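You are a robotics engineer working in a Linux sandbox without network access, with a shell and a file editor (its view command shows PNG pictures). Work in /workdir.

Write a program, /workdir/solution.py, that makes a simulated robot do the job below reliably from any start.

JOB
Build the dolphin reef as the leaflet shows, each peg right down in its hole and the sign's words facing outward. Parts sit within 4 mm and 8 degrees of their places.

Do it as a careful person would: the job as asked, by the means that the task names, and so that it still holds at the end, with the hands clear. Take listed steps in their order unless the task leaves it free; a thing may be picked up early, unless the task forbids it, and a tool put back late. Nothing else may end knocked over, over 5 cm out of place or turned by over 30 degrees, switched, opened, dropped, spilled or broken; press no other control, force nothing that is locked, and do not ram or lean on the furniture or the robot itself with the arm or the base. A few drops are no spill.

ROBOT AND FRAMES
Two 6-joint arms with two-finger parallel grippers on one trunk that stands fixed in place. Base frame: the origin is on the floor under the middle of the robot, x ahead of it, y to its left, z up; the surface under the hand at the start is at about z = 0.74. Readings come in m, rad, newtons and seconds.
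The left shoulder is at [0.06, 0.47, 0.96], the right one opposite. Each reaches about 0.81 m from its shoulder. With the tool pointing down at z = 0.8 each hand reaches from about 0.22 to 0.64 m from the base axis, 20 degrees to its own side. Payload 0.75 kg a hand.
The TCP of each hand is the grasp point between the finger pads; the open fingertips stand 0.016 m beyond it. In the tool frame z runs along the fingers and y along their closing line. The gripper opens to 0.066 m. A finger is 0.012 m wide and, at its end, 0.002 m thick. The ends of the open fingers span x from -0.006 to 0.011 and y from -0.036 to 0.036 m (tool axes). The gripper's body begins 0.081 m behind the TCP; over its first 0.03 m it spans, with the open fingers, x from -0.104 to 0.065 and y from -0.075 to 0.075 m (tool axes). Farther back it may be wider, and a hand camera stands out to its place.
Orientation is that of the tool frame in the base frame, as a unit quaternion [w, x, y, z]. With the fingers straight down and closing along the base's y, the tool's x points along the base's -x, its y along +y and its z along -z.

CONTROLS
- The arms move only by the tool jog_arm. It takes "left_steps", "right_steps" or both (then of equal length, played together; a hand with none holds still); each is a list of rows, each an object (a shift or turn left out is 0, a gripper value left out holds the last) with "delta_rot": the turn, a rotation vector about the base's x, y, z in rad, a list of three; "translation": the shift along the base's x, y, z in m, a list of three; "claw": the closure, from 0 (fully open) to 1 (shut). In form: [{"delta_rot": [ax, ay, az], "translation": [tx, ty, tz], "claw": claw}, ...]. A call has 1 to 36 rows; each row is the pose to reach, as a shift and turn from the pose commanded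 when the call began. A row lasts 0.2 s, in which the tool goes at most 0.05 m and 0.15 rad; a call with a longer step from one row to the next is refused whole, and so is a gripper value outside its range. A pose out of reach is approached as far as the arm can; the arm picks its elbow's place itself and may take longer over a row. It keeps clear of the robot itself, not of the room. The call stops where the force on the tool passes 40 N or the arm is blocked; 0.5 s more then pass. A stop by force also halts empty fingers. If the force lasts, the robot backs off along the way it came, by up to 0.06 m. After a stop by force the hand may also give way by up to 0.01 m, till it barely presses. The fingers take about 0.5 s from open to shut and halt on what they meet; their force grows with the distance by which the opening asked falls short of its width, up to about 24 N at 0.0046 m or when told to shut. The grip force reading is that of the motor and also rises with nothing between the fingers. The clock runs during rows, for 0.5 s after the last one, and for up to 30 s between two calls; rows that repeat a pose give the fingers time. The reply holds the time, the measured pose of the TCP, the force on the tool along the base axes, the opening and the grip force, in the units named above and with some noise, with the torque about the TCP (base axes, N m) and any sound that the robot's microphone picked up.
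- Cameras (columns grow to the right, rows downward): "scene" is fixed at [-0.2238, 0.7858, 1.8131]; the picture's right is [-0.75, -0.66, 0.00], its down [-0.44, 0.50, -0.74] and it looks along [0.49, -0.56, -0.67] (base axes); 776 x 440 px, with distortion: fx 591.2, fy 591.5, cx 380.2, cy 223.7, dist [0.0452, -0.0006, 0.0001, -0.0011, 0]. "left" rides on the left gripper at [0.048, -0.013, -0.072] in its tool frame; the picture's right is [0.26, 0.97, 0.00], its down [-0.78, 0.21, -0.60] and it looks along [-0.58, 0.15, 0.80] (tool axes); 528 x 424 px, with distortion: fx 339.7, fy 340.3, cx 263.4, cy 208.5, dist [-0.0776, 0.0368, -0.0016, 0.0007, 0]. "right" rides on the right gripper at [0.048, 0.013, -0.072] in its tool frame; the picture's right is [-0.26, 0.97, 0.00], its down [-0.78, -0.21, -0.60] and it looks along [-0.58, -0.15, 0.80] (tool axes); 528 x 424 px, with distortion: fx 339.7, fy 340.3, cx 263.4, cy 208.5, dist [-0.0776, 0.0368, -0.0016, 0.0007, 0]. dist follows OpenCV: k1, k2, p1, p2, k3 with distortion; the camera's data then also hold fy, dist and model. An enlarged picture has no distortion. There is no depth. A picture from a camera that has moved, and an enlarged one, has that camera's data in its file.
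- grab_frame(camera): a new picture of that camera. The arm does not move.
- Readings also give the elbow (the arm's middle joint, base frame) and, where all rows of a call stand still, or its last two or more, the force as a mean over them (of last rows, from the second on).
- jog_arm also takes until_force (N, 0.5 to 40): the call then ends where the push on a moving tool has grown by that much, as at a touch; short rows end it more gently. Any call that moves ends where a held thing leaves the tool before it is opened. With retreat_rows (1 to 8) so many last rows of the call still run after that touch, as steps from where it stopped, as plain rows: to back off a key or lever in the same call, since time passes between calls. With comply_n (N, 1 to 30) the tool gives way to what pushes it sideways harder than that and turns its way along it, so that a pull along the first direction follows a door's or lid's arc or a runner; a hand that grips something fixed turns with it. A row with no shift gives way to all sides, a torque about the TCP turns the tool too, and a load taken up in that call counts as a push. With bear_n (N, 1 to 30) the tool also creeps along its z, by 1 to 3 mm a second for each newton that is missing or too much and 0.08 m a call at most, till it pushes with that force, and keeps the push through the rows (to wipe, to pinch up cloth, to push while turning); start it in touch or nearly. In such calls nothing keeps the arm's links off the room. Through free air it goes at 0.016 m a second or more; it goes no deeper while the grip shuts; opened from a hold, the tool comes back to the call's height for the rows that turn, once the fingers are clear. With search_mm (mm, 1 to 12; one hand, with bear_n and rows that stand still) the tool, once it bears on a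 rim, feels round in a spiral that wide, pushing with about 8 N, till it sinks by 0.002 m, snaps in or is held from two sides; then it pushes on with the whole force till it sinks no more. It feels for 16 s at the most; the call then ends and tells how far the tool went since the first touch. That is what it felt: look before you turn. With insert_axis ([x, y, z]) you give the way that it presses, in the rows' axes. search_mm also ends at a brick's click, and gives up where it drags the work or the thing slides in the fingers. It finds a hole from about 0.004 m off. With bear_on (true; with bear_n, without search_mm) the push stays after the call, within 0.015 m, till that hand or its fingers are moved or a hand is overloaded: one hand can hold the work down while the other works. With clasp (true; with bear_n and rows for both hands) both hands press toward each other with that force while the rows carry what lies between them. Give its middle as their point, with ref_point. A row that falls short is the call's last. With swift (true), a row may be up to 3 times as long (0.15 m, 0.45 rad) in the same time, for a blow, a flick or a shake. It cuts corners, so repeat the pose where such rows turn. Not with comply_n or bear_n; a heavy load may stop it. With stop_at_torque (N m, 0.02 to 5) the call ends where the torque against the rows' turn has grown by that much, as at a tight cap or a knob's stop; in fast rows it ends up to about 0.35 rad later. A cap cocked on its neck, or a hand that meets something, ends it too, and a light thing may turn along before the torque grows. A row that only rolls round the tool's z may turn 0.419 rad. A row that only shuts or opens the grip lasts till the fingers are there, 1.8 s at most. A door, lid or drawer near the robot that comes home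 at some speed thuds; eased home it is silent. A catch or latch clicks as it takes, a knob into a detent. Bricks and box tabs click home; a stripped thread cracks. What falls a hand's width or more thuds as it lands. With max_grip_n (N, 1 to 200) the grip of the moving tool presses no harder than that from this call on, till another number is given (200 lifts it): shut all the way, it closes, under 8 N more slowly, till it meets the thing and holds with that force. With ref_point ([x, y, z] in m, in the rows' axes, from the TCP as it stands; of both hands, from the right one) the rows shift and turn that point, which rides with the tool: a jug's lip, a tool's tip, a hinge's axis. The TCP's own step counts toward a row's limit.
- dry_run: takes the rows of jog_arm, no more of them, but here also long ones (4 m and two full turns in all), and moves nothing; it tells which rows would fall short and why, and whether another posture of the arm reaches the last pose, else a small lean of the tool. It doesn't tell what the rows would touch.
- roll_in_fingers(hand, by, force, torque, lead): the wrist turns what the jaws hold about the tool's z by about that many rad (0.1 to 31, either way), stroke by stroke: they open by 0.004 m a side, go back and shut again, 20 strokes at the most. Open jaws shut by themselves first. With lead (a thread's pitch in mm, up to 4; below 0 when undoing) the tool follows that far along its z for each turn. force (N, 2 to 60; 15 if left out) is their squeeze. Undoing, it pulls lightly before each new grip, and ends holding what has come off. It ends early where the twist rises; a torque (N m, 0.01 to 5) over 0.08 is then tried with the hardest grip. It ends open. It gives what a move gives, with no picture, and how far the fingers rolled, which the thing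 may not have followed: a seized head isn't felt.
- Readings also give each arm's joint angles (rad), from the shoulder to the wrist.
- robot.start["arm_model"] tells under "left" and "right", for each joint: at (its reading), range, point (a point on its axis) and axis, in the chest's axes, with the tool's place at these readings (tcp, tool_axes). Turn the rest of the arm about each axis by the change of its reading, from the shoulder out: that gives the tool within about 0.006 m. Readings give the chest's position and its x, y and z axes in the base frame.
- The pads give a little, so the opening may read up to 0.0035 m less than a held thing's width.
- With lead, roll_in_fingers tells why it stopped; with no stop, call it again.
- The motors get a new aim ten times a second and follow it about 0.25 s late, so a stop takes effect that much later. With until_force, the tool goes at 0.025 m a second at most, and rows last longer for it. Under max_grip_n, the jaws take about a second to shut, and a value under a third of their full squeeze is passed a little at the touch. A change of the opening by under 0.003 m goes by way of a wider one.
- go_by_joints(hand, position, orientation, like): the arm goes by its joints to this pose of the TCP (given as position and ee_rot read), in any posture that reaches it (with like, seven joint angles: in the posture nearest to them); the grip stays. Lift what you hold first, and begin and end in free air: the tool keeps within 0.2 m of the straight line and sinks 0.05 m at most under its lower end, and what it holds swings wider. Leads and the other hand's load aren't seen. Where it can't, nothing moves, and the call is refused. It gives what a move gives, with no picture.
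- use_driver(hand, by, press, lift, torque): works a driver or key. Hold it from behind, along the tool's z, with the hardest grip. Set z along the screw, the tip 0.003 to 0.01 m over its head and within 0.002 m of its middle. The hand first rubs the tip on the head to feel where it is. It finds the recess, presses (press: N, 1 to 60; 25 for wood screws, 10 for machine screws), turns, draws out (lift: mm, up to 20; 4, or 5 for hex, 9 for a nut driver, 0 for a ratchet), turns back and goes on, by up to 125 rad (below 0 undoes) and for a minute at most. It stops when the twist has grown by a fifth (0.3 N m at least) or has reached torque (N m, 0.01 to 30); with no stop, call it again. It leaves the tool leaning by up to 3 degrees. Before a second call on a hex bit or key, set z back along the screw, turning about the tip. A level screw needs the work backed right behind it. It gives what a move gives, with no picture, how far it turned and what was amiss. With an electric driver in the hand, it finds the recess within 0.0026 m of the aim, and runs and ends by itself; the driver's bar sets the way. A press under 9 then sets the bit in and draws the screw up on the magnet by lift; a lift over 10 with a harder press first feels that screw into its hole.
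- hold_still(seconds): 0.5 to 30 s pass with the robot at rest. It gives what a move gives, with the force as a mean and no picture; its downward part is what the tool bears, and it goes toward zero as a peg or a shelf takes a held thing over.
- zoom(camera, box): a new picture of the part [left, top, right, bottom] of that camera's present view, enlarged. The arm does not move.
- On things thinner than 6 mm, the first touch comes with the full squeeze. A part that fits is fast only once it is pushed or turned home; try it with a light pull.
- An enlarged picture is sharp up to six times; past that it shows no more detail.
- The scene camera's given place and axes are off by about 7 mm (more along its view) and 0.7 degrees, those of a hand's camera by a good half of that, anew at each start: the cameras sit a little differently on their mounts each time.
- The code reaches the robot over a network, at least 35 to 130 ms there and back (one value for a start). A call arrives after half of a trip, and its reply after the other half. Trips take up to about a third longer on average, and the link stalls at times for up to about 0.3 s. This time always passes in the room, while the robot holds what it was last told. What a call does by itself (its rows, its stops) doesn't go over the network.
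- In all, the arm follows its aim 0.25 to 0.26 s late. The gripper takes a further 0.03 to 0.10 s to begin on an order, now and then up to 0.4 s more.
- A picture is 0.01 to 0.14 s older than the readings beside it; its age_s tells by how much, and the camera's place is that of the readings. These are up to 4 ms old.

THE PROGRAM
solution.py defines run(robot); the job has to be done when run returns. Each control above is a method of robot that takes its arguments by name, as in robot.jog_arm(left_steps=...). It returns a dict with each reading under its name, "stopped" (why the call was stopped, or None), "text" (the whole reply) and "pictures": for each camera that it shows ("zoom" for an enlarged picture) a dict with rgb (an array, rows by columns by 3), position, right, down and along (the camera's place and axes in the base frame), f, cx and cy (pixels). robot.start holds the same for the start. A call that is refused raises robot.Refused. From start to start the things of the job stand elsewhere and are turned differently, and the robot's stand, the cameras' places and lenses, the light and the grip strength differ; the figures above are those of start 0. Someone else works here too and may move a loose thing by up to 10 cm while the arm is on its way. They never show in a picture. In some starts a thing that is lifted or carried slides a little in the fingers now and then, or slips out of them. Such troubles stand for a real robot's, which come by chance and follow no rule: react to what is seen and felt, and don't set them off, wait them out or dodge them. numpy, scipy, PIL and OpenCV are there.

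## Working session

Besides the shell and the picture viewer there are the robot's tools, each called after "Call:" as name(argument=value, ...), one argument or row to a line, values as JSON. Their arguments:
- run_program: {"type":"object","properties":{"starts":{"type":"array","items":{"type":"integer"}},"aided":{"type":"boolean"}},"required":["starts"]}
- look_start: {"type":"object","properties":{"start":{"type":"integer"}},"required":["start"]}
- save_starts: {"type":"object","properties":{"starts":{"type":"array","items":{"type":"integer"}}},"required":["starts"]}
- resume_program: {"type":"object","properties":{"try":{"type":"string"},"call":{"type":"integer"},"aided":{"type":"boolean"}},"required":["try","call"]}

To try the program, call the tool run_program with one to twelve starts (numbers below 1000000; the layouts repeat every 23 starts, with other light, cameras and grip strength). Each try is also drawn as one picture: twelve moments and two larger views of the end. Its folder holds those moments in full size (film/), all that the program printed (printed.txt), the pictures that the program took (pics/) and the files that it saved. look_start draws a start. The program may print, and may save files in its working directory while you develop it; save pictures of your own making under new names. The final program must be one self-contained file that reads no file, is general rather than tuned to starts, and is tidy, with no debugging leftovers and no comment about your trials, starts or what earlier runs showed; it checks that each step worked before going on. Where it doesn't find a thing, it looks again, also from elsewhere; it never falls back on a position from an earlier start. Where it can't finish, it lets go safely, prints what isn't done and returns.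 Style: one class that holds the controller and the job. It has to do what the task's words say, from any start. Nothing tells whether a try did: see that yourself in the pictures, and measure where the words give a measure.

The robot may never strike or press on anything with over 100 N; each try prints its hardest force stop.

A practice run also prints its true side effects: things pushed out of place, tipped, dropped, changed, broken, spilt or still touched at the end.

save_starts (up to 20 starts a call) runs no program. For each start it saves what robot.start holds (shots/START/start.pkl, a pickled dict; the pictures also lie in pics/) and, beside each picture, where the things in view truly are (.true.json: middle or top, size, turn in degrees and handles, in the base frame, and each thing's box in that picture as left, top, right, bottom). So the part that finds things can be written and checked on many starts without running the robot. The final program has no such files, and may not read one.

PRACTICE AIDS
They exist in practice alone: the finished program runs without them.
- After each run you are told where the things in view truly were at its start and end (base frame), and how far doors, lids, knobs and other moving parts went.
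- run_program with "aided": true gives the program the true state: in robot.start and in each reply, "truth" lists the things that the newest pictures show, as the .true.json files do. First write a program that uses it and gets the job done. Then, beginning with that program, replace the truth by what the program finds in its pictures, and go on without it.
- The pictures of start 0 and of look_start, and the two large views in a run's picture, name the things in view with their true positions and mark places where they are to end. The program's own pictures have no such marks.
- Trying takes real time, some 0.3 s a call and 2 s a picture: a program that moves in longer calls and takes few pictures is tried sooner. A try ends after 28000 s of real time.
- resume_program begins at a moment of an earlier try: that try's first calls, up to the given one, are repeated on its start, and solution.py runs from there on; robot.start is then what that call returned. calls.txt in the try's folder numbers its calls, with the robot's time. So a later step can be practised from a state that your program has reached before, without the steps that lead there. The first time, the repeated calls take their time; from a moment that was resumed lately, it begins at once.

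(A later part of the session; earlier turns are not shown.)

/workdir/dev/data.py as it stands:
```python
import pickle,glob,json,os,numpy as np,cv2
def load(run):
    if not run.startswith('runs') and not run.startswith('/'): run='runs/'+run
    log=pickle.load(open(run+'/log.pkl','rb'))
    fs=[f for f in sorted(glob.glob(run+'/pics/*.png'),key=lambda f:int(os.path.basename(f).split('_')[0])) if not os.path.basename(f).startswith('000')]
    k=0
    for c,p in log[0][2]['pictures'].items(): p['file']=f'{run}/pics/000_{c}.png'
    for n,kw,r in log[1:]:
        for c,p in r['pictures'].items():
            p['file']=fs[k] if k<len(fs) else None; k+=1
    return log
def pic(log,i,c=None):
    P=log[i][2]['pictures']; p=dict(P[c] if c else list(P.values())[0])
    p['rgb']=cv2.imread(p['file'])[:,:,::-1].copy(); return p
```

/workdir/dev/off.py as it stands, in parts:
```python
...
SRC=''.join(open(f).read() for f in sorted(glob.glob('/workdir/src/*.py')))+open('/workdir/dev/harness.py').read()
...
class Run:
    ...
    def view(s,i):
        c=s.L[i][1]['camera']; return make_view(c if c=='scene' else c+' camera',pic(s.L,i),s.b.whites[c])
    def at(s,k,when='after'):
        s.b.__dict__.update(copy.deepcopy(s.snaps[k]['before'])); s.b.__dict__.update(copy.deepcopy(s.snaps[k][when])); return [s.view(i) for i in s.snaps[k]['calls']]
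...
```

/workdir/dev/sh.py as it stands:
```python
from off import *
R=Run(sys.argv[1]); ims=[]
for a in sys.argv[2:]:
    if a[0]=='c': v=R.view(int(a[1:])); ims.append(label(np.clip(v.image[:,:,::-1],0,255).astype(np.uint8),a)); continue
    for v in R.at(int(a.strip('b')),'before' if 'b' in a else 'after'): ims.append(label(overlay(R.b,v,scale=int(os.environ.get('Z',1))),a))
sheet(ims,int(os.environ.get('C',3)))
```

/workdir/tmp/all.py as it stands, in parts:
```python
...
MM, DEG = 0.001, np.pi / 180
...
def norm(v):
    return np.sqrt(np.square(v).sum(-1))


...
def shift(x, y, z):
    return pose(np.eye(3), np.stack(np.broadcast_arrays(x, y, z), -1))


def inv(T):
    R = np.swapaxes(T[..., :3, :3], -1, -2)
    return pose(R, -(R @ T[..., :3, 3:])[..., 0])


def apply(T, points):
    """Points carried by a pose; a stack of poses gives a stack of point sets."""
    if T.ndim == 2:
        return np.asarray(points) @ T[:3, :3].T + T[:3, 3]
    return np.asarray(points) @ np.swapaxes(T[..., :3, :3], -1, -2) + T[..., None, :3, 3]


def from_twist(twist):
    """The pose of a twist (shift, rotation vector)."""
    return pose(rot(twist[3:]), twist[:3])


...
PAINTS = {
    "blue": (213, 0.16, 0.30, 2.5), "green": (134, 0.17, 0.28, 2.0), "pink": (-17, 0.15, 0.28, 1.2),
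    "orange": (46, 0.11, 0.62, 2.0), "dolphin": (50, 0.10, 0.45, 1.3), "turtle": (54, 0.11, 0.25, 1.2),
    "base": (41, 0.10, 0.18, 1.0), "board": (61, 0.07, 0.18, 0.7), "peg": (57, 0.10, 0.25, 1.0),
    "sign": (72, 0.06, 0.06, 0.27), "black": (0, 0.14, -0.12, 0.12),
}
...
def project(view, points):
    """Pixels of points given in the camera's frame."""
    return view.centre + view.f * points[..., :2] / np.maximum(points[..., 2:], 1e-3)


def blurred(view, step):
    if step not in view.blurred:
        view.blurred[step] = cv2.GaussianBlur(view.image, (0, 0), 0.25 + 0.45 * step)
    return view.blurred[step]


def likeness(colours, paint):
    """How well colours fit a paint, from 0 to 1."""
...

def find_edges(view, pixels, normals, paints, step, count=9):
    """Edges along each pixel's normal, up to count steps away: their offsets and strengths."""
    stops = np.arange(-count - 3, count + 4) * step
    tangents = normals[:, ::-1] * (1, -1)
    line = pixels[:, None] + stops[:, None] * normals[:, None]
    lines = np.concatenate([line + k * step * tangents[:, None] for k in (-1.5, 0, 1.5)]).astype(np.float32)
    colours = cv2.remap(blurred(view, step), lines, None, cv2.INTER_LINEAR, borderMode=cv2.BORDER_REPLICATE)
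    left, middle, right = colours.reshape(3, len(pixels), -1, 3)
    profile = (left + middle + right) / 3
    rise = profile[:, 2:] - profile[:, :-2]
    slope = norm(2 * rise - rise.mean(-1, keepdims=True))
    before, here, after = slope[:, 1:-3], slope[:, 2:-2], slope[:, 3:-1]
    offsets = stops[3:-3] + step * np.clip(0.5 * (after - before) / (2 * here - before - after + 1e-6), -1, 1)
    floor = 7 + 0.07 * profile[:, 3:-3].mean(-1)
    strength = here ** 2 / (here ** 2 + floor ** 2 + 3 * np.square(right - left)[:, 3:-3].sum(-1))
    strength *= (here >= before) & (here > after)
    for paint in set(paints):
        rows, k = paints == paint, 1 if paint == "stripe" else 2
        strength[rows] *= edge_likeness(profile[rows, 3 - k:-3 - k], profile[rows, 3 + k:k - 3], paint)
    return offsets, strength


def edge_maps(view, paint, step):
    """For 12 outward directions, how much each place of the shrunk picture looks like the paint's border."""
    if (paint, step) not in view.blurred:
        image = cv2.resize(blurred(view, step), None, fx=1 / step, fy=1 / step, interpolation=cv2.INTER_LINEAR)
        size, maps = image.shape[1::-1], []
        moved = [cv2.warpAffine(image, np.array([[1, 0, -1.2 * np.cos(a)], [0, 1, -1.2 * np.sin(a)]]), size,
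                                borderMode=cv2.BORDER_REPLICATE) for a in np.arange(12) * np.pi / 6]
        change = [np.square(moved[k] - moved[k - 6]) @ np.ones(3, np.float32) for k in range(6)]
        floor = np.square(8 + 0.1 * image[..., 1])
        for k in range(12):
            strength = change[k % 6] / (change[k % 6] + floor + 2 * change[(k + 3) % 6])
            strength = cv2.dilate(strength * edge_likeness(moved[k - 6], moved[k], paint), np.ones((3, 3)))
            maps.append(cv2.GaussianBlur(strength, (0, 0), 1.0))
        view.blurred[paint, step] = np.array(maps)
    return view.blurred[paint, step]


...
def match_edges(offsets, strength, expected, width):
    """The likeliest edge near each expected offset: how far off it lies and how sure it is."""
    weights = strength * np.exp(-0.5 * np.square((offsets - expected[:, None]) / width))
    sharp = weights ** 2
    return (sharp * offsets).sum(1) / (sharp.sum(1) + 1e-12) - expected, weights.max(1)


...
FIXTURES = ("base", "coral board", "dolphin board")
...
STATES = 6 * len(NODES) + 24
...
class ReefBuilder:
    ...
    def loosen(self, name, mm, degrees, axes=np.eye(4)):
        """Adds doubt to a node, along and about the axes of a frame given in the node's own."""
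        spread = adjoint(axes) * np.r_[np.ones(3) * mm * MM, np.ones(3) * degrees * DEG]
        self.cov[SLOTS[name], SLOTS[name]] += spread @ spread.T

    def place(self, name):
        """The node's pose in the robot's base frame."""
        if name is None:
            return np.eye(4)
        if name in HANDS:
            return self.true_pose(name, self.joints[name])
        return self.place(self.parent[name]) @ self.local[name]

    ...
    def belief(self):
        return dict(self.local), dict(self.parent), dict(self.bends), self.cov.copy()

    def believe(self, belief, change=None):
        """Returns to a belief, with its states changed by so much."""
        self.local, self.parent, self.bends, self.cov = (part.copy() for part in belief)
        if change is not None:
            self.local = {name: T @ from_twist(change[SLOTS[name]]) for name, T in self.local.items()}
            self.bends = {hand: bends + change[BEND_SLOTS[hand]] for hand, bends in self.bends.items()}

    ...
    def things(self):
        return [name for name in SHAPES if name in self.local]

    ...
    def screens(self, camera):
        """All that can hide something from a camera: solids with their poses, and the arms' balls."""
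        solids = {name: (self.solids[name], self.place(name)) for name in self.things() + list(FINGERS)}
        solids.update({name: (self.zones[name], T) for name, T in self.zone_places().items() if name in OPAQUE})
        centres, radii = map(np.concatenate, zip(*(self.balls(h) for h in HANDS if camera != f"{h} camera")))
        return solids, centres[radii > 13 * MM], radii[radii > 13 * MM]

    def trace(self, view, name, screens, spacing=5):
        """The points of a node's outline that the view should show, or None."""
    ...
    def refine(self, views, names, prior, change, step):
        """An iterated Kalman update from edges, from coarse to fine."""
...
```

```bash
cd /workdir && tail -42 runs/014_start1/dev.txt | cut -c1-190; tail -8 runs/014_start4/dev.txt | cut -c1-220
```

```text
[319 581s]   travel right [  7.   4.  16.  -3.  17. -24.] gap 30 0.1s
[321 583s]   fit#276 right camera right finger -1 0.69 [-0. -0.  0. -0.  0.  0.]; right finger +1 0.33 [-0. -0.  0. -0.  0.  0.] 0.0s
[321 583s]   fit#277 right camera  0.0s
[322 583s]   fit#278 right camera turtle 0.64 [ 0.7  1.8 -0.1  0.1 -0.  -0.1] 0.1s
[322 583s]  plan_pick 5.13 right 1.2s
[322 583s]  grasp right turtle at [-4.1  0.  11.4] z [-0.6  0.  -0.8] y [ 0. -1. -0.] open 56.00
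[324 590s]   travel right [ -2.   4.  20.   5.  13. -28.] gap 30 0.0s
[325 590s]   fit#279 right camera right finger -1 0.84 [-0. -0.  0. -0.  0. -0.]; right finger +1 0.49 [-0.  -0.1  0.  -0.   0.  -0. ] 0.0s
[325 590s]   fit#280 right camera  0.0s
[325 590s]   fit#281 right camera turtle 0.59 [ 0.3  0.  -0.1  0.1 -0.1 -0. ] 0.0s
[325 590s]   agree turtle 0.59
[330 596s]   fit#282 right camera right finger -1 0.82 [-0. -0.  0. -0.  0. -0.]; right finger +1 0.63 [-0. -0.  0. -0.  0. -0.] 0.0s
[330 596s]   fit#283 right camera  0.0s
[330 596s]   fit#284 right camera turtle 0.44 [-0.2 -0.2 -0.3 -0.1  0.2  0.2] 0.0s
[330 596s]   agree turtle 0.52
[331 598s]   closed 34.60 of 36.00 [-0.1 -1.1 -1.4  0.2  0.2  0. ]
[333 601s]   fit#285 right camera right finger -1 0.65 [-0.  0.  0. -0.  0. -0.]; right finger +1 0.44 [-0. -0.  0. -0.  0. -0.] 0.0s
[333 601s]   fit#286 right camera  0.0s
[333 601s]   fit#287 right camera turtle 0.43 [-0.8  1.2  0.5  0.5  0.6  0.1] 0.2s
[333 601s]   fit#288 right camera turtle 0.43 [-0.   0.  -0.  -0.1 -0.   0.1] 0.4s
[333 601s]   hold [ 0.8  0.1 -1.5 -0.1  0.8  0.5] 34.60
[334 608s]   travel right [  7.  11.   5.   6.  11. -11.] gap 18 0.2s
[335 614s]   travel left [ 12.   6.  17. -13.  10.   8.] gap 30 0.1s
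[336 614s]   fit#289 left camera left finger -1 0.70 [-0.   0.1  0.  -0.   0.   0. ]; left finger +1 0.59 [-0.  0.  0. -0.  0.  0.] 0.0s
[336 614s]   fit#290 left camera seaweed 0.76 [ 0.3 -0.2  0.1  0.   0.1  0. ]; pink coral 0.39 [-0.3  0.2  0.5  0.  -0.1  0. ]; short wave 0.66 ; medium wave 0.69 ; tall wave 0.51 ; sign 0.6
[337 614s]   fit#291 right camera right finger -1 0.60 [-0.  0.  0. -0. -0. -0.]; right finger +1 0.52 [-0. -0. -0. -0. -0. -0.] 0.0s
[337 614s]   fit#292 right camera seaweed 0.60 [-0.9  0.  -0.8 -0.1  0.2 -0.1]; medium wave 0.68 [ 0.9 -0.2 -0.5  0.  -0.1 -0. ]; base 0.78 ; coral board 0.78  0.2s
[337 614s]   fit#293 right camera turtle 0.27 [0. 0. 0. 0. 0. 0.] 0.1s
[337 614s]   fit#294 right camera turtle 0.23 [0. 0. 0. 0. 0. 0.] 0.4s
[337 614s]   hold [ 0.8  0.1 -1.5 -0.   0.8  0.5] 34.60
[338 618s]    move_peg 7.00 [ 0.9 -0.8  3.4 -0.3 -0.3  0.1] [2.8, 2.3, -3.0]
[339 618s]   fit#295 left camera seaweed 0.76 [-0.2  0.1 -0.1  0.  -0.  -0.1]; short wave 0.67 [ 0.2 -0.4 -0.1 -0.   0.  -0.1]; medium wave 0.69 ; sign 0.70 ; base 0.72  0.1s
[340 618s]   fit#296 right camera right finger -1 0.51 [-0.  0.  0. -0. -0. -0.]; right finger +1 0.52 [-0. -0.  0. -0. -0. -0.] 0.0s
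[340 618s]   fit#297 right camera seaweed 0.76 [-0.2 -0.3  0.2 -0.  -0.  -0.1]; medium wave 0.59 [ 0.2  0.1  0.2 -0.   0.  -0. ]; base 0.74 ; coral board 0.69  0.1s
[340 618s]   fit#298 left camera turtle 0.31 [0. 0. 0. 0. 0. 0.] 0.5s
[340 618s]    watch_peg False [ 0.8 -1.   3.3 -0.3 -0.3  0.1]
[341 618s]   fit#299 left camera seaweed 0.76 [ 0.2  0.1 -0.1  0.  -0.  -0. ]; short wave 0.62 [-0.2 -0.1 -0.2 -0.   0.  -0. ]; medium wave 0.73 ; sign 0.71 ; base 0.74  0.1s
[342 618s]   fit#300 right camera right finger -1 0.52 [-0.  0.  0. -0. -0. -0.]; right finger +1 0.51 [ 0. -0. -0. -0. -0. -0.] 0.0s
[342 618s]   fit#301 right camera seaweed 0.72 [-0.1 -0.  -0.1 -0.   0.  -0. ]; medium wave 0.60 [ 0.1 -0.  -0.1 -0.   0.   0. ]; base 0.77 ; coral board 0.62  0.1s
[342 618s]   fit#302 left camera turtle 0.32 [0. 0. 0. 0. 0. 0.] 0.6s
[342 618s]    watch_peg False [ 0.7 -1.   3.4 -0.3 -0.3  0.2]
[342 618s] TROUBLE Trouble('the turtle cannot be made out in the right hand')
[283 512s]  grasp right sign at [ 0.  0. 14.] z [-0.3  0.  -0.9] y [ 0. -1. -0.] open 28.00
[286 521s]   travel right [ -1.   4.  18.   4.  10. -18.] gap 30 0.1s
[287 521s]   fit#228 right camera right finger -1 0.58 [-0.   0.1  0.  -0.  -0.  -0. ]; right finger +1 0.74 [-0. -0.  0. -0. -0. -0.] 0.1s
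[287 521s]   fit#229 right camera seaweed 0.32 [ 0.2  0.6 -0.9 -0.1 -0.1 -0.1]; pink coral 0.32 [ 0.2  0.2 -0.5 -0.1 -0.1 -0.1]; orange coral 0.24 ; short wave 0.30 ; medium wave 0.34 ; tall wave 0.17 ; medium dolphin 0.
[287 521s]   fit#230 right camera sign 0.25 [0. 0. 0. 0. 0. 0.] 0.0s
[287 521s]   agree sign 0.23
[287 521s]   closed 28.40 of 8.00 
[287 521s] TROUBLE Trouble('the sign is not where it was expected')
```

```bash
cd /workdir && ./py dev/sh.py 014_start1 287 293 298 290 284 && cp tmp/m.png tmp/m2.png; Z=2 ./py dev/sh.py 014_start4 230; grep -n "sign" runs/014_start1/dev.txt | grep "camera sign\|agree\|grasp" | cut -c1-120
```

```text
33:[21 53s]   fit#26 right camera sign 0.48 [-1.3  0.2  0.9  0.1  0.1  0. ]; turtle 0.47 [-0.4  1.2  0.3  0.1  0.   0.1]
131:[86 168s]   fit#81 left camera sign 0.79 [-0.2 -0.1 -0.1 -0.  -0.3  0.1]; small dolphin 0.74 [-0.5  0.3  0.1  0.   0
227:[149 275s]   fit#136 left camera sign 0.29 [-0.3  1.4  1.   0.2 -0.1  0.1]; dolphin board 0.73 [-0.4  1.5  1.3  0.2 
429:[287 512s]  grasp right sign at [ 0.  0. 14.] z [-0.5  0.  -0.9] y [ 0. -1. -0.] open 28.00
433:[290 521s]   fit#252 right camera sign 0.43 [ 0.   0.  -0.   0.3 -0.  -0.2] 0.0s
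434:[290 521s]   agree sign 0.44
437:[293 525s]   fit#255 right camera sign 0.54 [ 0.3  0.   0.1 -0.1  0.2  0.2] 0.0s
438:[293 525s]   agree sign 0.55
442:[296 530s]   fit#258 right camera sign 0.47 [ 0.7  0.1  0.2  0.3 -0.3 -0.4] 0.2s
451:[302 548s]   fit#263 right camera sign 0.45 [ 0.3 -0.1  0.4  0.3 -0.   0.1] 0.0s
457:[305 550s]   fit#267 left camera sign 0.51 [-0.9  0.1 -0.8 -0.4  0.1 -0.2] 0.1s
467:[311 562s]   fit#271 left camera sign 0.62 [ 0.3 -0.3  0.4  0.  -0.4 -0.2] 0.1s
472:[316 568s]   fit#275 left camera sign 0.60 [ 0.   0.1  0.1  0.  -0.3 -0.2] 0.1s
```

View /workdir/tmp/m2.png

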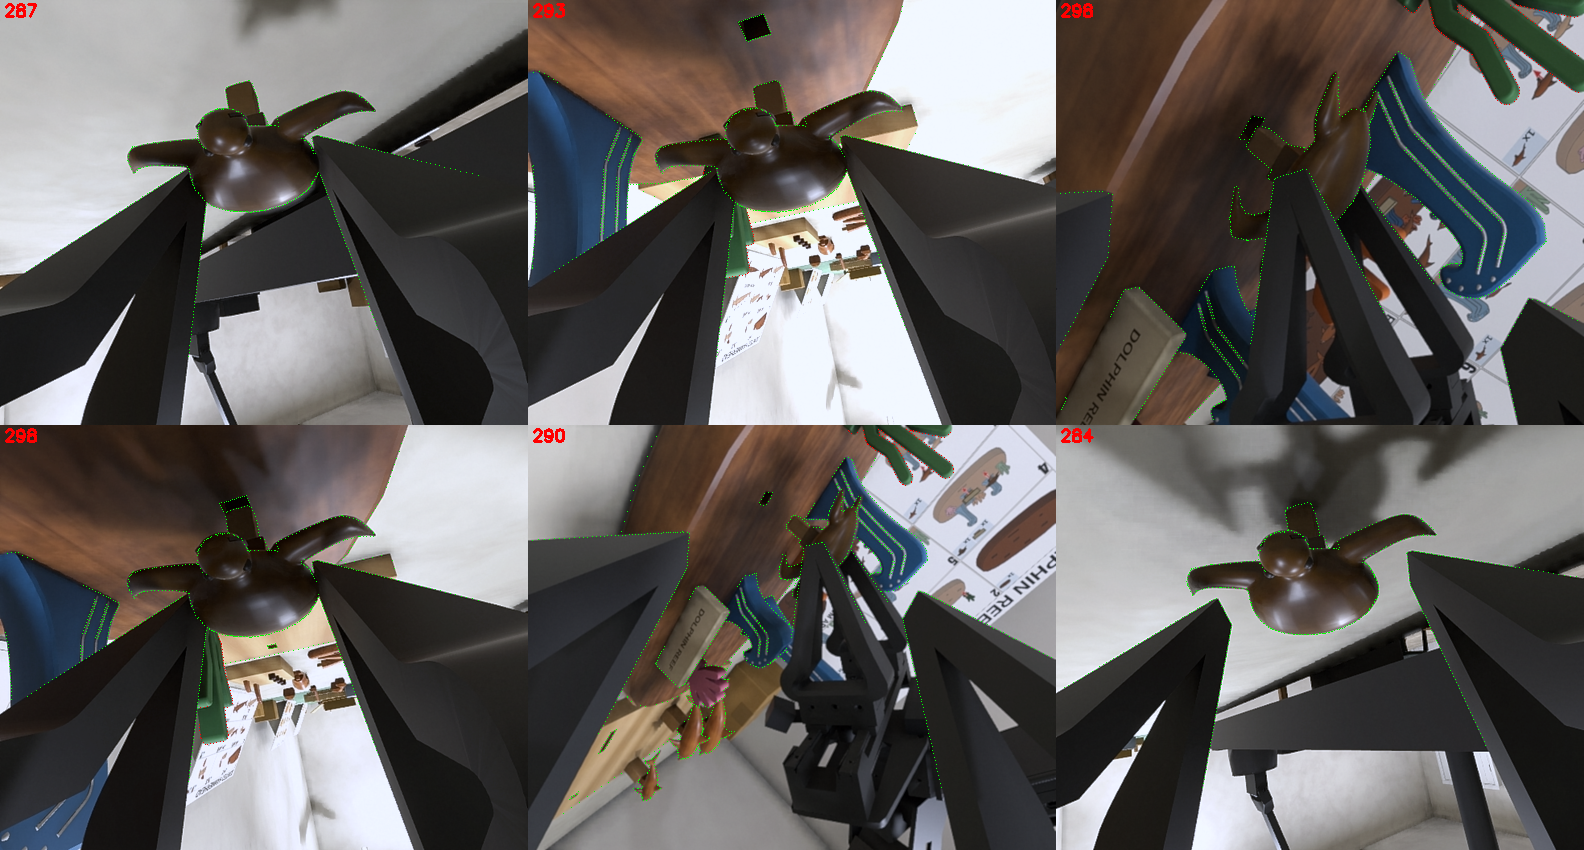

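View /workdir/tmp/m.png

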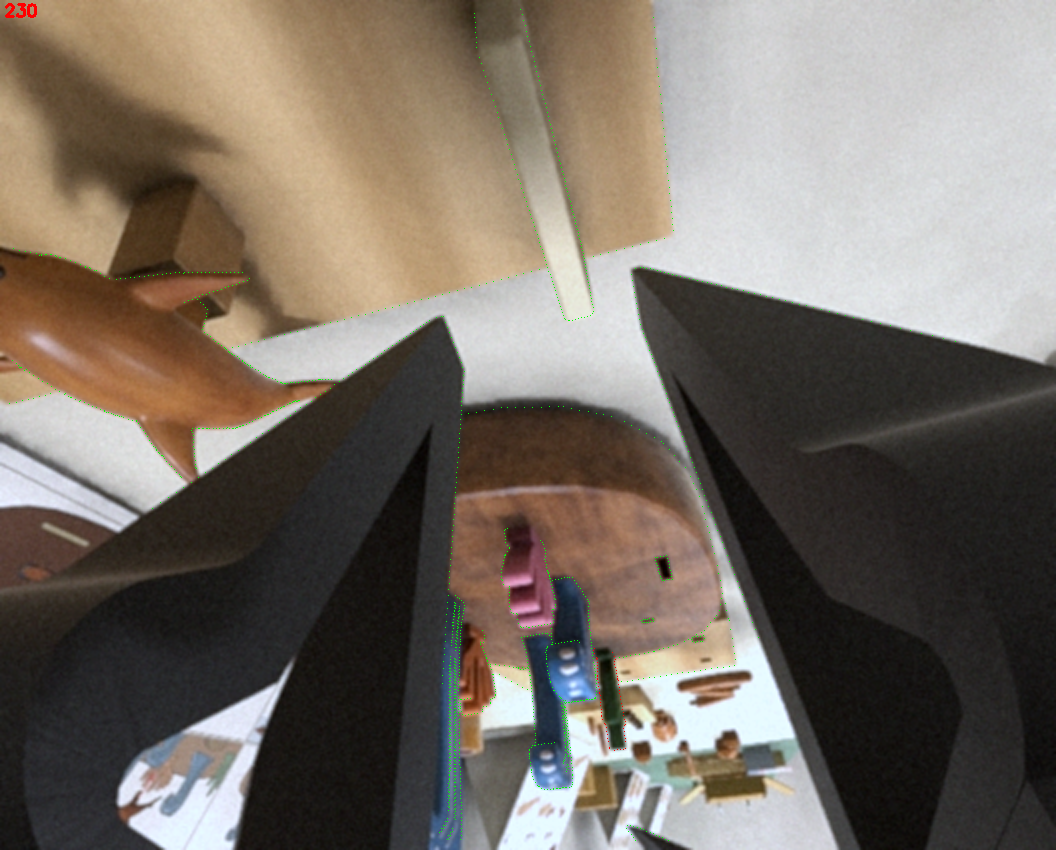

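```bash
cd /workdir && cat > dev/qual.py <<'E'
from off import *
# dataset of (view, trace) for right and wrong poses
D=[]; rng=np.random.default_rng(0)
for run in sys.argv[1:]:
    R=Run(run); b=R.b; last={}
    for k,s in enumerate(R.snaps):
        for c in s['calls']: last[c]=k
    for c,k in last.items():
        R.at(k); v=R.view(c); sc=b.screens(v.camera); bel=b.belief()
        for n in b.things():
            if n in FIXTURES: continue
            t=b.trace(v,n,sc)
            if t is None or len(t.pixels)<35: continue
            if n.endswith(('wave','coral','weed')) and rng.random()<0.65: continue
            D.append((run,c,n,1,t.pixels,t.directions,t.paints,t.pixel_size))
            for i in range(2):
                T0=b.place(n); C=shift(*b.solids[n].centre); b.local[n]=b.local[n]@C@from_twist(rng.normal(size=6)*np.r_[[(.004,.012)[i]]*3,[.3]*3])@inv(C); b.cov[:]=0; b.loosen(n,2,4)
                b.refine([v],[n],b.belief(),np.zeros(STATES),2); t2=b.trace(v,n,b.screens(v.camera)); cam=inv(b.place(v.camera))
                d=norm(project(v,apply(cam@T0,b.corners[n]))-project(v,apply(cam@b.place(n),b.corners[n]))).mean()*t.pixel_size
                if t2 and len(t2.pixels)>=35 and d>.003: D.append((run,c,n,0,t2.pixels,t2.directions,t2.paints,t2.pixel_size))
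                b.believe(bel)
pickle.dump(D,open('/workdir/tmp/qual.pkl','wb')); print(len(D))
E
cat > dev/qual2.py <<'E'
from off import *
np.set_printoptions(precision=2)
D=pickle.load(open('/workdir/tmp/qual.pkl','rb')); RS={r:Run(r) for r in {d[0] for d in D}}
@functools.lru_cache(2)
def V(r,c): return RS[r].view(c)
col={}
for r,c,n,ok,px,dr,pa,ps in D:
    if ok:
        v=V(r,c); p=(px-2.5*dr).astype(np.float32)[None]; C=cv2.remap(blurred(v,1),p,None,cv2.INTER_LINEAR)[0]
        for a in set(pa)-{'hole','stripe'}: col.setdefault(a,[]).append(C[pa==a])
for a,L in col.items():
    C=np.vstack(L); l=np.log(C+6); x,y=l[:,0]-l[:,1],l[:,1]-l[:,2]; h=PAINTS[a][0]*DEG; al=x*np.cos(h)+y*np.sin(h); ac=y*np.cos(h)-x*np.sin(h)
    print(a,PAINTS[a],len(L),'like',np.percentile([likeness(c,a).mean() for c in L],[2,10,50]),'along',np.percentile(al,[3,10,50,90,97]),'across',np.percentile(ac,[3,10,50,90,97]))
E
./py dev/qual.py 014_start1 014_start4 013_start0 013_start3 013_start11; ./py dev/qual2.py
```

```text
802
dolphin (50, 0.1, 0.45, 1.3) 66 like [0.57 0.64 0.82] along [0.25 0.39 0.6  0.79 0.86] across [-0.12 -0.09 -0.02  0.05  0.09]
sign (72, 0.06, 0.06, 0.27) 20 like [0.71 0.74 0.85] along [0.03 0.07 0.16 0.26 0.29] across [-0.08 -0.06 -0.02  0.    0.02]
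turtle (54, 0.11, 0.25, 1.2) 23 like [0.57 0.62 0.83] along [0.03 0.09 0.36 0.62 0.83] across [-0.09 -0.07 -0.02  0.04  0.08]
peg (57, 0.1, 0.25, 1.0) 96 like [0.   0.   0.91] along [-0.19  0.17  0.37  0.5   0.56] across [-0.19 -0.05 -0.    0.02  0.16]
blue (213, 0.16, 0.3, 2.5) 116 like [0.51 0.66 0.86] along [0.05 0.16 0.51 0.7  0.75] across [0.   0.02 0.06 0.1  0.14]
orange (46, 0.11, 0.62, 2.0) 41 like [0.48 0.68 0.79] along [0.49 0.59 0.77 0.93 1.01] across [-0.18 -0.13 -0.05  0.01  0.04]
pink (-17, 0.15, 0.28, 1.2) 21 like [0.76 0.8  0.91] along [0.39 0.44 0.53 0.61 0.68] across [-0.09 -0.08  0.    0.11  0.17]
green (134, 0.17, 0.28, 2.0) 24 like [0.65 0.73 0.93] along [0.3  0.4  0.55 0.63 0.66] across [-0.22 -0.13 -0.    0.08  0.1 ]
```

```bash
cd /workdir && cat > dev/qual2.py <<'E'
from off import *
np.set_printoptions(precision=2)
D=pickle.load(open('/workdir/tmp/qual.pkl','rb')); RS={r:Run(r) for r in {d[0] for d in D}}
@functools.lru_cache(2)
def V(r,c): return RS[r].view(c)
src=SRC[SRC.index('def find_edges'):SRC.index('def edge_maps')]
def variant(a,b_):
    g=dict(globals()); exec(src.replace('7 + 0.07 *','%g + %g *'%(a,b_)),g); return g['find_edges']
FE={k:variant(*k) for k in ((7,.07),(4,.04),(2.5,.02))}
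M={}; pg={}
for r,c,n,ok,px,dr,pa,ps in D:
    v=V(r,c)
    if ok and (pa=='peg').sum()>5:
        p=(px-2.5*dr).astype(np.float32)[None]; C=cv2.remap(blurred(v,1),p,None,cv2.INTER_LINEAR)[0]; pg.setdefault(n,[]).append(likeness(C[pa=='peg'],'peg').mean())
    for k,fe in FE.items():
      for st in (1,2,0):
        step=st or int(np.clip(0.9*MM/ps,1,4))
        o,s=fe(v,px,dr,pa,step,7); at=lambda x:match_edges(o,s,np.full(len(px),x*step),1.3*step)[1]
        s0=at(0.).mean(); sb=np.mean([at(x).mean() for x in (-5.5,-4,4,5.5)])
        for name,val in (('A',s0),('diff',s0-sb),('B',(s0-sb)/(s0+sb+.1)),('max',s0/(s.max(1).mean()+.05)),('max2',s0/(s.max(1).mean()+.15))): M.setdefault((k,st,name),[]).append(val)
for n,l in pg.items(): print(n,np.sort(l))
ok=np.array([d[3] for d in D])>0; out=[]
for k,x in M.items():
    x=np.array(x); th=np.sort(x); e=[(x[ok]<t).mean()+(x[~ok]>=t).mean() for t in th]; out.append((min(e),k,th[np.argmin(e)],np.percentile(x[ok],[1,3,10,50]),np.percentile(x[~ok],[50,90,97,99])))
for o in sorted(out)[:10]+[o for o in out if o[1][0]==(7,.07) and o[1][2]=='A']: print('%.3f'%o[0],o[1],'%.2f'%o[2],*o[3:])
x=np.array(M[sorted(out)[0][1]]); print([(*D[i][:3],round(float(x[i]),2)) for i in np.argsort(np.where(ok,x,9))[:12]])
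E
./py dev/qual2.py
```

```text
medium wave [0.62 0.73 0.79 0.8  0.8  0.88 0.89 0.9  0.91 1.  ]
short wave [0.62 0.79 0.86 0.98 0.99 0.99 0.99 0.99 1.   1.   1.   1.   1.  ]
tall wave [0.   0.   0.52 0.8  0.82 0.85 0.87]
seaweed [0.77 0.79 0.85 0.88 0.92 0.92 0.93 0.96 0.98 0.99]
pink coral [0.   0.43 0.65 0.67]
orange coral [0.63 0.83 0.84 1.  ]
sign [0.92 0.93 0.94 0.97 0.98]
turtle [0.91 0.92 0.92 0.94 0.94 0.95 0.97 0.99 0.99 0.99 0.99 1.  ]
0.129 ((7, 0.07), 0, 'max2') 0.54 [0.38 0.51 0.6  0.72] [0.27 0.52 0.65 0.72]
0.131 ((2.5, 0.02), 0, 'max2') 0.54 [0.42 0.51 0.6  0.73] [0.28 0.52 0.65 0.73]
0.131 ((4, 0.04), 0, 'max2') 0.54 [0.41 0.51 0.6  0.73] [0.27 0.52 0.65 0.72]
0.132 ((4, 0.04), 1, 'A') 0.33 [0.25 0.28 0.39 0.57] [0.09 0.31 0.46 0.58]
0.134 ((2.5, 0.02), 1, 'A') 0.33 [0.26 0.29 0.4  0.58] [0.1  0.32 0.47 0.59]
0.134 ((7, 0.07), 1, 'A') 0.32 [0.24 0.28 0.38 0.55] [0.09 0.3  0.45 0.57]
0.137 ((2.5, 0.02), 0, 'max') 0.69 [0.47 0.6  0.7  0.83] [0.38 0.63 0.75 0.82]
0.138 ((4, 0.04), 0, 'max') 0.70 [0.47 0.6  0.71 0.83] [0.38 0.63 0.75 0.82]
0.138 ((7, 0.07), 0, 'max') 0.70 [0.47 0.6  0.71 0.83] [0.37 0.63 0.75 0.82]
0.138 ((2.5, 0.02), 0, 'diff') 0.24 [0.19 0.23 0.34 0.52] [0.05 0.26 0.43 0.56]
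0.134 ((7, 0.07), 1, 'A') 0.32 [0.24 0.28 0.38 0.55] [0.09 0.3  0.45 0.57]
0.153 ((7, 0.07), 2, 'A') 0.33 [0.23 0.3  0.37 0.57] [0.11 0.35 0.49 0.64]
0.141 ((7, 0.07), 0, 'A') 0.31 [0.25 0.29 0.4  0.57] [0.1  0.33 0.49 0.59]
[('014_start4', 125, 'orange coral', 0.2), ('014_start1', 321, 'turtle', 0.37), ('014_start4', 287, 'sign', 0.37), ('014_start1', 135, 'large dolphin', 0.38), ('014_start4', 16, 'short wave', 0.41), ('014_start1', 135, 'medium dolphin', 0.46), ('014_start1', 97, 'tall wave', 0.46), ('013_start3', 15, 'medium wave', 0.48), ('014_start1', 290, 'short wave', 0.5), ('014_start1', 290, 'tall wave', 0.5), ('014_start1', 134, 'medium dolphin', 0.52), ('014_start4', 79, 'short wave', 0.52)]
```

```bash
cd /workdir && grep -v "fit#\|travel\|agree\|identify" runs/014_start1/dev.txt | cut -c1-130 | sed -n 2,135p
```

```text
[24 58s] INSTALL seaweed
[27 62s]  plan_pick 1.46 left 1.6s
[27 62s]  grasp left seaweed at [ 0.  0. 20.] z [-0.3  0.  -0.9] y [0. 1. 0.] open 32.00
[34 76s]   closed 11.50 of 12.00 [-0.8  0.6 -0.2 -0.  -0.1  0.1]
[36 78s]   hold [-0.9 -0.  -0.  -0.9  0.2  0.4] 11.50
[41 92s]   hold [-0.8 -0.  -0.  -0.7  0.1  0.4] 11.50
[42 96s]    move_peg 7.00 [-0.   1.2  5.2  0.1  0.1  0.1] [5.4, -2.6, -2.2]
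[44 96s]    watch_peg True [0.  1.5 5.5 0.1 0.  0.2]
[44 96s]    line_up [0.  1.5 5.5 0.1 0.  0.2]
[45 97s]     line jog_ [ 0.   0.8  3.6 -0.5 -0.1  0.1] lag [  1.   30.1 -11.3  -1.4   7.8  -0.5]
[46 98s]     line jog_ [ 0.5  0.5  3.4 -0.4  0.1 -0.1] lag [ -3.   32.3 -12.6  -1.1   2.7   4.7]
[47 99s]     line jog_ [ 0.5  0.8 -0.5 -0.1 -0.   0.1] lag [ 3.  26.  -9.2 -0.2 -2.3  1.2]
[48 101s]    move_peg -10.00 [-0.5 -0.1 -9.6  0.2 -0.2  0.1] [-19.0, 10.6, 3.1]
[49 102s]    move_peg -18.00 [ -1.1  -0.8 -12.7   0.    0.6   0.2] [8.1, -3.0, 12.9]
[51 102s]    watch_peg True [ -0.2  -0.2 -12.6   0.9  -0.2   0. ]
[56 109s]    watch_peg True [  0.   -0.3 -12.6   0.   -0.    0.1]
[56 109s] INSTALL pink coral
[56 109s]  plan_pick 7.70 left 2.3s
[56 109s]  grasp left pink coral at [-18.   0.  21.] z [ 0.5  0.  -0.9] y [ 0. -1.  0.] open 32.00
[65 124s]   closed 11.00 of 12.00 [ 1.1 -0.7 -0.8  0.2  0.2  0.2]
[67 126s]   hold [ 0.5 -0.  -0.6  0.2  0.5  0.1] 11.00
[70 138s]   hold [ 0.5 -0.  -0.5  0.3  0.6  0.1] 11.00
[70 138s]  grasp right pink coral at [ 0.  0. 32.] z [-0.8  0.  -0.6] y [ 0. -1. -0.] open 32.00
[78 152s]   closed 11.40 of 12.00 [-0.1  0.  -1.   0.   0.5  0.2]
[81 155s]   hold [-0.   0.  -1.1 -0.   0.6  0.5] 11.40
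[87 168s]   hold [-0.   0.  -0.9  0.   0.6  0.3] 11.40
[88 171s]    move_peg 7.00 [ 0.2  0.4  7.8  0.1 -0.1  0.1] [-0.2, -0.6, 0.3]
[90 171s]    watch_peg True [ 0.6  0.3  8.1  0.1 -0.7 -0. ]
[90 171s]    line_up [ 0.6  0.3  8.1  0.1 -0.7 -0. ]
[91 172s]     line jog_ [ 0.8  0.5  3.2  0.2 -0.8 -0.4] lag [ 3.8 25.8  1.8  2.5  0.6 -3.8]
[92 174s]     line jog_ [-0.5 -0.8  0.9  0.  -0.7 -0.3] lag [ 2.  23.9  1.2  3.2  0.5 -9. ]
[93 175s]     line jog_ [ 0.1 -0.9 -0.6  0.4 -0.6  0.3] lag [-3.7 21.8  0.6  3.9  3.1 -0. ]
[94 176s]    move_peg -10.00 [  0.2   0.1 -10.6  -0.   -0.3   0.1] [-16.1, -5.6, 3.8]
[95 178s]    move_peg -18.00 [ -0.6   0.6 -13.   -0.1   0.2  -0.2] [-2.8, -3.8, 9.8]
[97 178s]    watch_peg True [ -0.5  -0.6 -12.6  -0.6  -0.2  -0.8]
[102 183s]    watch_peg True [ -0.1  -0.5 -12.9  -0.1   0.   -0.4]
[102 183s] INSTALL orange coral
[102 183s]  plan_pick 7.86 left 1.2s
[102 183s]  grasp left orange coral at [-4.   0.  33.9] z [ 0.3  0.6 -0.7] y [-0.9 -0.  -0.4] open 66.00
[109 199s]   closed 49.20 of 50.70 [-1.  -0.  -0.   0.1 -0.  -0.1]
[111 201s]   hold [-0.9 -0.2 -0.2 -0.   1.1 -0.1] 49.20
[116 214s]   hold [-1.2 -0.1 -0.2 -0.2  1.1 -0.1] 49.20
[117 217s]    move_peg 7.00 [-0.4  0.4  6.4  0.2 -0.1  0.2] [-6.4, 7.5, -0.9]
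[119 217s]    watch_peg True [-0.4  0.   6.5 -0.4  0.1  0.4]
[119 217s]    line_up [-0.4  0.   6.5 -0.4  0.1  0.4]
[120 218s]     line jog_ [ 0.1 -0.3  1.4 -0.4  0.2  0.1] lag [-3.4 22.4  1.1  6.9  2.6 -8.7]
[121 219s]     line jog_ [-0.2 -0.7 -0.5 -0.5  0.4 -0.1] lag [-3.6 20.4  1.4  2.2  0.5 -4.5]
[122 221s]    move_peg -10.00 [ -0.3  -0.2 -11.2   0.   -0.1   0.1] [-0.7, -0.2, 4.3]
[123 222s]    move_peg -18.00 [  0.7   1.6 -12.4   0.5  -0.3  -0.1] [-18.3, 16.6, 8.7]
[125 222s]    watch_peg True [  0.1  -0.1 -12.6  -1.8  -0.1  -1. ]
[130 229s]    watch_peg True [  0.5   0.2 -13.1  -0.1  -0.2  -0.5]
[130 229s] INSTALL short wave
[135 240s]  plan_pick 14.77 left 3.4s
[135 240s]  grasp left short wave at [18.  0. 48.] z [-0.6  0.  -0.8] y [ 0. -1. -0.] open 38.00
[144 262s]   closed 17.20 of 18.00 [-0.9 -0.7 -0.4 -0.2  0.1  0. ]
[146 264s]   hold [-1.   0.5  0.3  1.9  0.3  2.1] 17.20
[149 275s]   hold [-1.4  0.9  1.   1.9 -0.1  1.7] 17.20
[149 275s]  grasp right short wave at [-2.5  0.  22. ] z [0.  1.  0.2] y [1. 0. 0.] open 45.00
[158 293s]   closed 27.40 of 25.00 [ 0.7  0.6 -0.3  0.1 -0.  -0.1]
[161 297s]   hold [ 2.1 -0.5  0.4  1.3 -2.1  3.4] 26.80
[166 310s]   hold [ 2.2 -0.5  0.4  2.3 -2.4  3.8] 26.80
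[166 310s]  grasp left short wave at [-1.  0. 48.] z [ 0.8  0.  -0.6] y [0. 1. 0.] open 38.00
[173 323s]   closed 17.30 of 18.00 [-0.5 -0.9  0.9 -0.1  0.1 -0. ]
[176 326s]   hold [-2.5 -0.5  0.7  3.4 -2.3  1.6] 17.30
[181 341s]   hold [-2.7 -0.4  0.9  3.2 -2.   1.3] 17.30
[181 341s]  grasp right short wave at [-1.  0. 13.] z [-0.6  0.  -0.8] y [0. 1. 0.] open 38.00
[190 356s]   closed 17.50 of 18.00 [ 0.   0.3  1.1 -0.2 -0.  -0.2]
[193 360s]   hold [-0.3  3.7 -0.6 -2.7 -1.4 -3.4] 17.50
[198 371s]   hold [-0.2  4.7 -0.7 -4.2 -1.4 -3.8] 17.50
[199 374s]    move_peg 7.00 [-0.3 -1.1  4.5 -0.4 -0.  -0.1] [17.1, 9.7, -3.6]
[201 374s]    watch_peg False [ 1.4 -0.9  5.5 -0.7 -0.9  0.2]
[203 374s]    watch_peg True [ 1.9  6.4  6.3  5.2 -1.4 -1.4]
[204 377s]    move_peg 7.00 [-0.1 -1.1  6.1 -0.3  0.1  0. ] [-4.2, -2.9, -2.4]
[204 377s]    line_up [-0.1 -1.1  6.1 -0.3  0.1  0. ]
[205 378s]     line jog_ [-0.2 -0.2  1.8  0.3 -0.2 -0.2] lag [ 1.8 25.  -4.7 -5.8  3.7  2.7]
[206 379s]     line jog_ [ 0.1 -1.1  0.1  0.2 -0.3 -0. ] lag [-5.4 24.  -6.   2.1  1.4  0.6]
[207 380s]     line jog_ [ 0.5  0.  -0.3 -0.   0.  -0.3] lag [-3.1 21.7 -3.8 -2.1 -1.6 -1.5]
[208 382s]    move_peg -10.00 [-0.8  0.5 -9.9 -0.2 -0.  -0.2] [-20.5, -12.5, 4.5]
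[209 383s]    move_peg -18.00 [ -0.8   0.6 -12.7   0.    0.4  -0.1] [3.9, 1.1, 8.1]
[211 383s]    watch_peg True [ -0.5   0.2 -12.8  -0.3  -0.    0.3]
[216 389s]    watch_peg True [ -0.7   0.  -12.7  -0.3   0.1   0.5]
[216 389s] INSTALL medium wave
[221 401s]  plan_pick 3.91 left 1.7s
[221 401s]  grasp left medium wave at [ 7.5  0.  76. ] z [ 0.   0.6 -0.8] y [-1. -0. -0.] open 65.00
[228 413s]   closed 42.80 of 45.00 [-1.1  0.7  0.8 -0.2 -0.2  0.1]
[230 415s]   hold [-0.8 -0.1  1.  -0.4  0.2  0.4] 42.80
[237 432s]   hold [-0.9 -0.2  1.  -0.3  0.6  0.1] 42.80
[238 435s]    move_peg 7.00 [-0.9 -0.3  6.6  0.   0.2  0.1] [7.5, -8.5, 1.8]
[240 435s]    watch_peg True [ 0.  -0.6  6.9 -0.5 -0.   0.3]
[240 435s]    line_up [ 0.  -0.6  6.9 -0.5 -0.   0.3]
[241 437s]     line jog_ [ 1.2  0.1  1.8 -0.5 -0.2 -0.2] lag [-3.1 23.7 -1.   2.4  5.  -2.5]
[242 438s]     line jog_ [-0.3 -0.6 -0.7 -0.7  0.2 -0.1] lag [ 3.3 20.8 -1.5 -1.9  9.9  3.8]
[243 439s]    move_peg -10.00 [ -0.2  -0.4 -10.2  -0.1  -0.1  -0.2] [3.8, -3.3, 4.2]
[244 441s]    move_peg -18.00 [  0.4   2.8 -12.4   0.5  -0.2  -0.2] [-5.8, 7.2, 6.6]
[246 441s]    watch_peg True [ -0.2   0.5 -12.5  -0.9   0.3   0.1]
[251 448s]    watch_peg True [ -0.7   0.6 -12.6   0.2   0.1   0.2]
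[251 448s] INSTALL tall wave
[254 452s]  plan_pick 2.40 right 2.6s
[254 452s]  grasp right tall wave at [-2.5  0.  45. ] z [ 0.   0.6 -0.8] y [-1. -0. -0.] open 45.00
[264 480s]   closed 26.20 of 25.00 [-0.8  0.9 -1.2  0.1 -0.3 -0.1]
[266 483s]   hold [-0.3 -0.1 -0.7 -0.4 -0.3  0.1] 26.20
[271 495s]   hold [-0.3 -0.2 -0.9 -0.5 -0.  -0. ] 26.20
[272 497s]    move_peg 7.00 [ 1.1 -0.8  3.7 -0.3 -0.3 -0. ] [-8.7, -7.1, -2.9]
[274 497s]    watch_peg True [ 1.3 -0.9  3.3 -0.3 -0.3  0.2]
[275 500s]    move_peg 7.00 [0.2 1.  9.3 0.2 0.  0.1] [4.0, 4.3, -1.1]
[275 500s]    line_up [0.2 1.  9.3 0.2 0.  0.1]
[276 501s]     line jog_ [ 1.7 -0.4  1.7 -0.5  0.   0. ] lag [-0.4 27.4  0.2  0.6 -0.9  4.6]
[277 502s]     line jog_ [ 1.  -0.8  0.1 -0.5  0.1 -0.1] lag [ 6.  25.9  0.4 -5.5 -4.4  7. ]
[278 503s]     line jog_ [ 1.  -0.7 -0.1 -0.3 -0.1  0.1] lag [ 5.3 26.2  0.1 -3.6 -8.3  9. ]
[279 504s]    move_peg -10.00 [  0.1   0.1 -10.7  -0.1  -0.1   0. ] [5.0, 3.9, 4.1]
[280 506s]    move_peg -18.00 [ -0.1   2.5 -12.    0.7  -0.1   0.3] [6.8, 9.3, 8.8]
[282 506s]    watch_peg True [ -0.2   0.5 -12.   -1.3  -0.1   0.2]
[287 512s]    watch_peg True [ -0.4   0.6 -12.5   0.    0.1   0.3]
[287 512s] INSTALL sign
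[287 512s]  plan_pick 0.45 right 0.4s
[287 512s]  grasp right sign at [ 0.  0. 14.] z [-0.5  0.  -0.9] y [ 0. -1. -0.] open 28.00
[294 527s]   closed 7.00 of 8.00 [-1.  -0.2  0.8  0.3  0.3  0.1]
[296 530s]   hold [-1.5 -0.1  1.2 -0.2  0.  -0.1] 7.00
[302 548s]   hold [-1.5 -0.3  1.7 -0.4  0.   0.1] 7.00
[303 550s]    move_peg 7.00 [-0.5  0.3  7.7  0.1  0.2  0.1] [-2.7, -0.8, -1.5]
[305 550s]    watch_peg True [-1.2  0.7  6.7 -0.3  0.3 -0. ]
[305 550s]    line_up [-1.2  0.7  6.7 -0.3  0.3 -0. ]
[306 552s]     line jog_ [-0.3  0.7  2.4 -0.2 -0.   0. ] lag [ 3.9 22.5  4.8 -7.   0.1  6.5]
[307 558s]     line hold [ 0.4 -0.4 -0.5 -0.2 -0.4  0.1] lag [ 2.2 19.   3.3 -1.7  0.8  4.8]
[308 560s]    move_peg -10.00 [  0.3   0.1 -10.2  -0.1  -0.3  -0.1] [5.4, 4.6, 3.7]
[309 562s]    move_peg -18.00 [ -0.2   0.6 -13.2   0.    0.1   0.2] [2.7, 2.0, 7.4]
[311 562s]    watch_peg True [ -0.2   0.3 -12.9  -0.1  -0.1   0.1]
[316 568s]    watch_peg True [ -0.3   0.2 -13.   -0.1   0.    0.1]
[316 568s] INSTALL turtle
[322 583s]  plan_pick 5.13 right 1.2s
[322 583s]  grasp right turtle at [-4.1  0.  11.4] z [-0.6  0.  -0.8] y [ 0. -1. -0.] open 56.00
[331 598s]   closed 34.60 of 36.00 [-0.1 -1.1 -1.4  0.2  0.2  0. ]
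[333 601s]   hold [ 0.8  0.1 -1.5 -0.1  0.8  0.5] 34.60
[337 614s]   hold [ 0.8  0.1 -1.5 -0.   0.8  0.5] 34.60
```

```bash
cd /workdir && awk '/^\[(18[1-9]|19[0-9]|20[0-3]) /' runs/014_start1/dev.txt | grep -v finger | cut -c1-200
```

```text
[181 341s]   fit#160 left camera orange coral 0.47 [-0.8  0.1  0.3 -0.  -0.   0.1]; tall wave 0.62 [-0.3  0.1  0.3 -0.  -0.   0.1]; turtle 0.51 ; medium dolphin 0.36 ; large dolphin 0.43 ; base 0.78 ;
[181 341s]   fit#161 left camera short wave 0.53 [-0.1 -0.1  0.   0.1 -0.2 -0.4] 0.1s
[181 341s]   hold [-2.7 -0.4  0.9  3.2 -2.   1.3] 17.30
[181 341s]  grasp right short wave at [-1.  0. 13.] z [-0.6  0.  -0.8] y [0. 1. 0.] open 38.00
[184 349s]   travel right [ 6.  7. 12. 10. 16. 12.] gap 21 0.1s
[185 349s]   fit#163 right camera tall wave 0.84 [-0.8 -0.2  0.5 -0.   0.1 -0. ] 0.1s
[185 349s]   fit#164 right camera short wave 0.53 [ 1.5 -1.1  1.2 -0.4 -2.5 -1.1] 0.1s
[185 349s]   agree short wave 0.53
[188 353s]   fit#166 right camera tall wave 0.74 [-0.2  0.  -0.2 -0.  -0.  -0. ] 0.0s
[188 353s]   fit#167 right camera short wave 0.41 [ 0.7  0.   1.4 -0.4  0.2 -0.5] 0.0s
[188 353s]   agree short wave 0.52
[190 356s]   closed 17.50 of 18.00 [ 0.   0.3  1.1 -0.2 -0.  -0.2]
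[193 360s]   fit#169 right camera tall wave 0.68 [-0.2 -0.  -0.1 -0.   0.  -0.1] 0.0s
[193 360s]   fit#170 right camera short wave 0.46 [-1.6 -4.3 -0.7 -4.1  1.3 -0.8] 0.3s
[193 360s]   hold [-0.3  3.7 -0.6 -2.7 -1.4 -3.4] 17.50
[194 364s]   travel right [ 6.  9. 10.  7. 10. 17.] gap 21 0.1s
[195 369s]   travel left [ 12.  10.   9. -10.  12.  20.] gap 27 0.1s
[197 371s]   fit#172 left camera pink coral 0.61 [ 0.  -0.7 -0.7 -0.2 -0.1  0.1]; orange coral 0.32 [-0.1 -1.  -1.1 -0.2 -0.1  0.1]; medium wave 0.53 ; base 0.80  0.2s
[198 371s]   fit#174 right camera pink coral 0.83 [-0.7  1.6 -0.3  0.6  0.1  0.6]; orange coral 0.51 [-1.1  0.5 -0.   0.1  0.2  0.3]; base 0.86  0.1s
[198 371s]   fit#175 right camera short wave 0.49 [ 0.1 -1.3 -0.  -1.4 -0.   0.6] 0.3s
[198 371s]   hold [-0.2  4.7 -0.7 -4.2 -1.4 -3.8] 17.50
[199 374s]    move_peg 7.00 [-0.3 -1.1  4.5 -0.4 -0.  -0.1] [17.1, 9.7, -3.6]
[200 374s]   fit#176 left camera pink coral 0.59 [-0.  -0.2  0.1  0.  -0.1 -0. ]; orange coral 0.35 [ 0.  -0.1  0.1  0.  -0.  -0. ]; base 0.86  0.1s
[201 374s]   fit#178 right camera pink coral 0.78 [-0.  -0.   0.1 -0.  -0.   0.1]; orange coral 0.54 [-0.  -0.2  0.1 -0.1 -0.   0. ]; base 0.85  0.1s
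[201 374s]   fit#179 left camera short wave 0.42 [ 1.5  0.1  1.2 -0.4 -0.9  0.3] 0.1s
[201 374s]    watch_peg False [ 1.4 -0.9  5.5 -0.7 -0.9  0.2]
[202 374s]   fit#180 left camera pink coral 0.58 [-0.  -0.1  0.   0.  -0.  -0. ]; orange coral 0.34 [-0. -0. -0.  0.  0.  0.]; base 0.85  0.1s
[203 374s]   fit#182 right camera pink coral 0.79 [ 0.1  0.1  0.1 -0.  -0.   0.1]; orange coral 0.50 [ 0.   0.1  0.1 -0.   0.   0. ]; base 0.84  0.1s
[203 374s]   fit#183 left camera short wave 0.50 [ 0.4  6.2  0.9  5.9 -0.4 -1.6] 0.5s
[203 374s]    watch_peg True [ 1.9  6.4  6.3  5.2 -1.4 -1.4]
```

```bash
cd /workdir && Z=2 C=2 ./py dev/sh.py 014_start1 170b 170 183; ./py -c "
import cv2; im=cv2.imread('tmp/m.png'); cv2.imwrite('tmp/m.png',cv2.resize(im,None,fx=.75,fy=.75,interpolation=cv2.INTER_AREA))"
```

```text
(no output)
```

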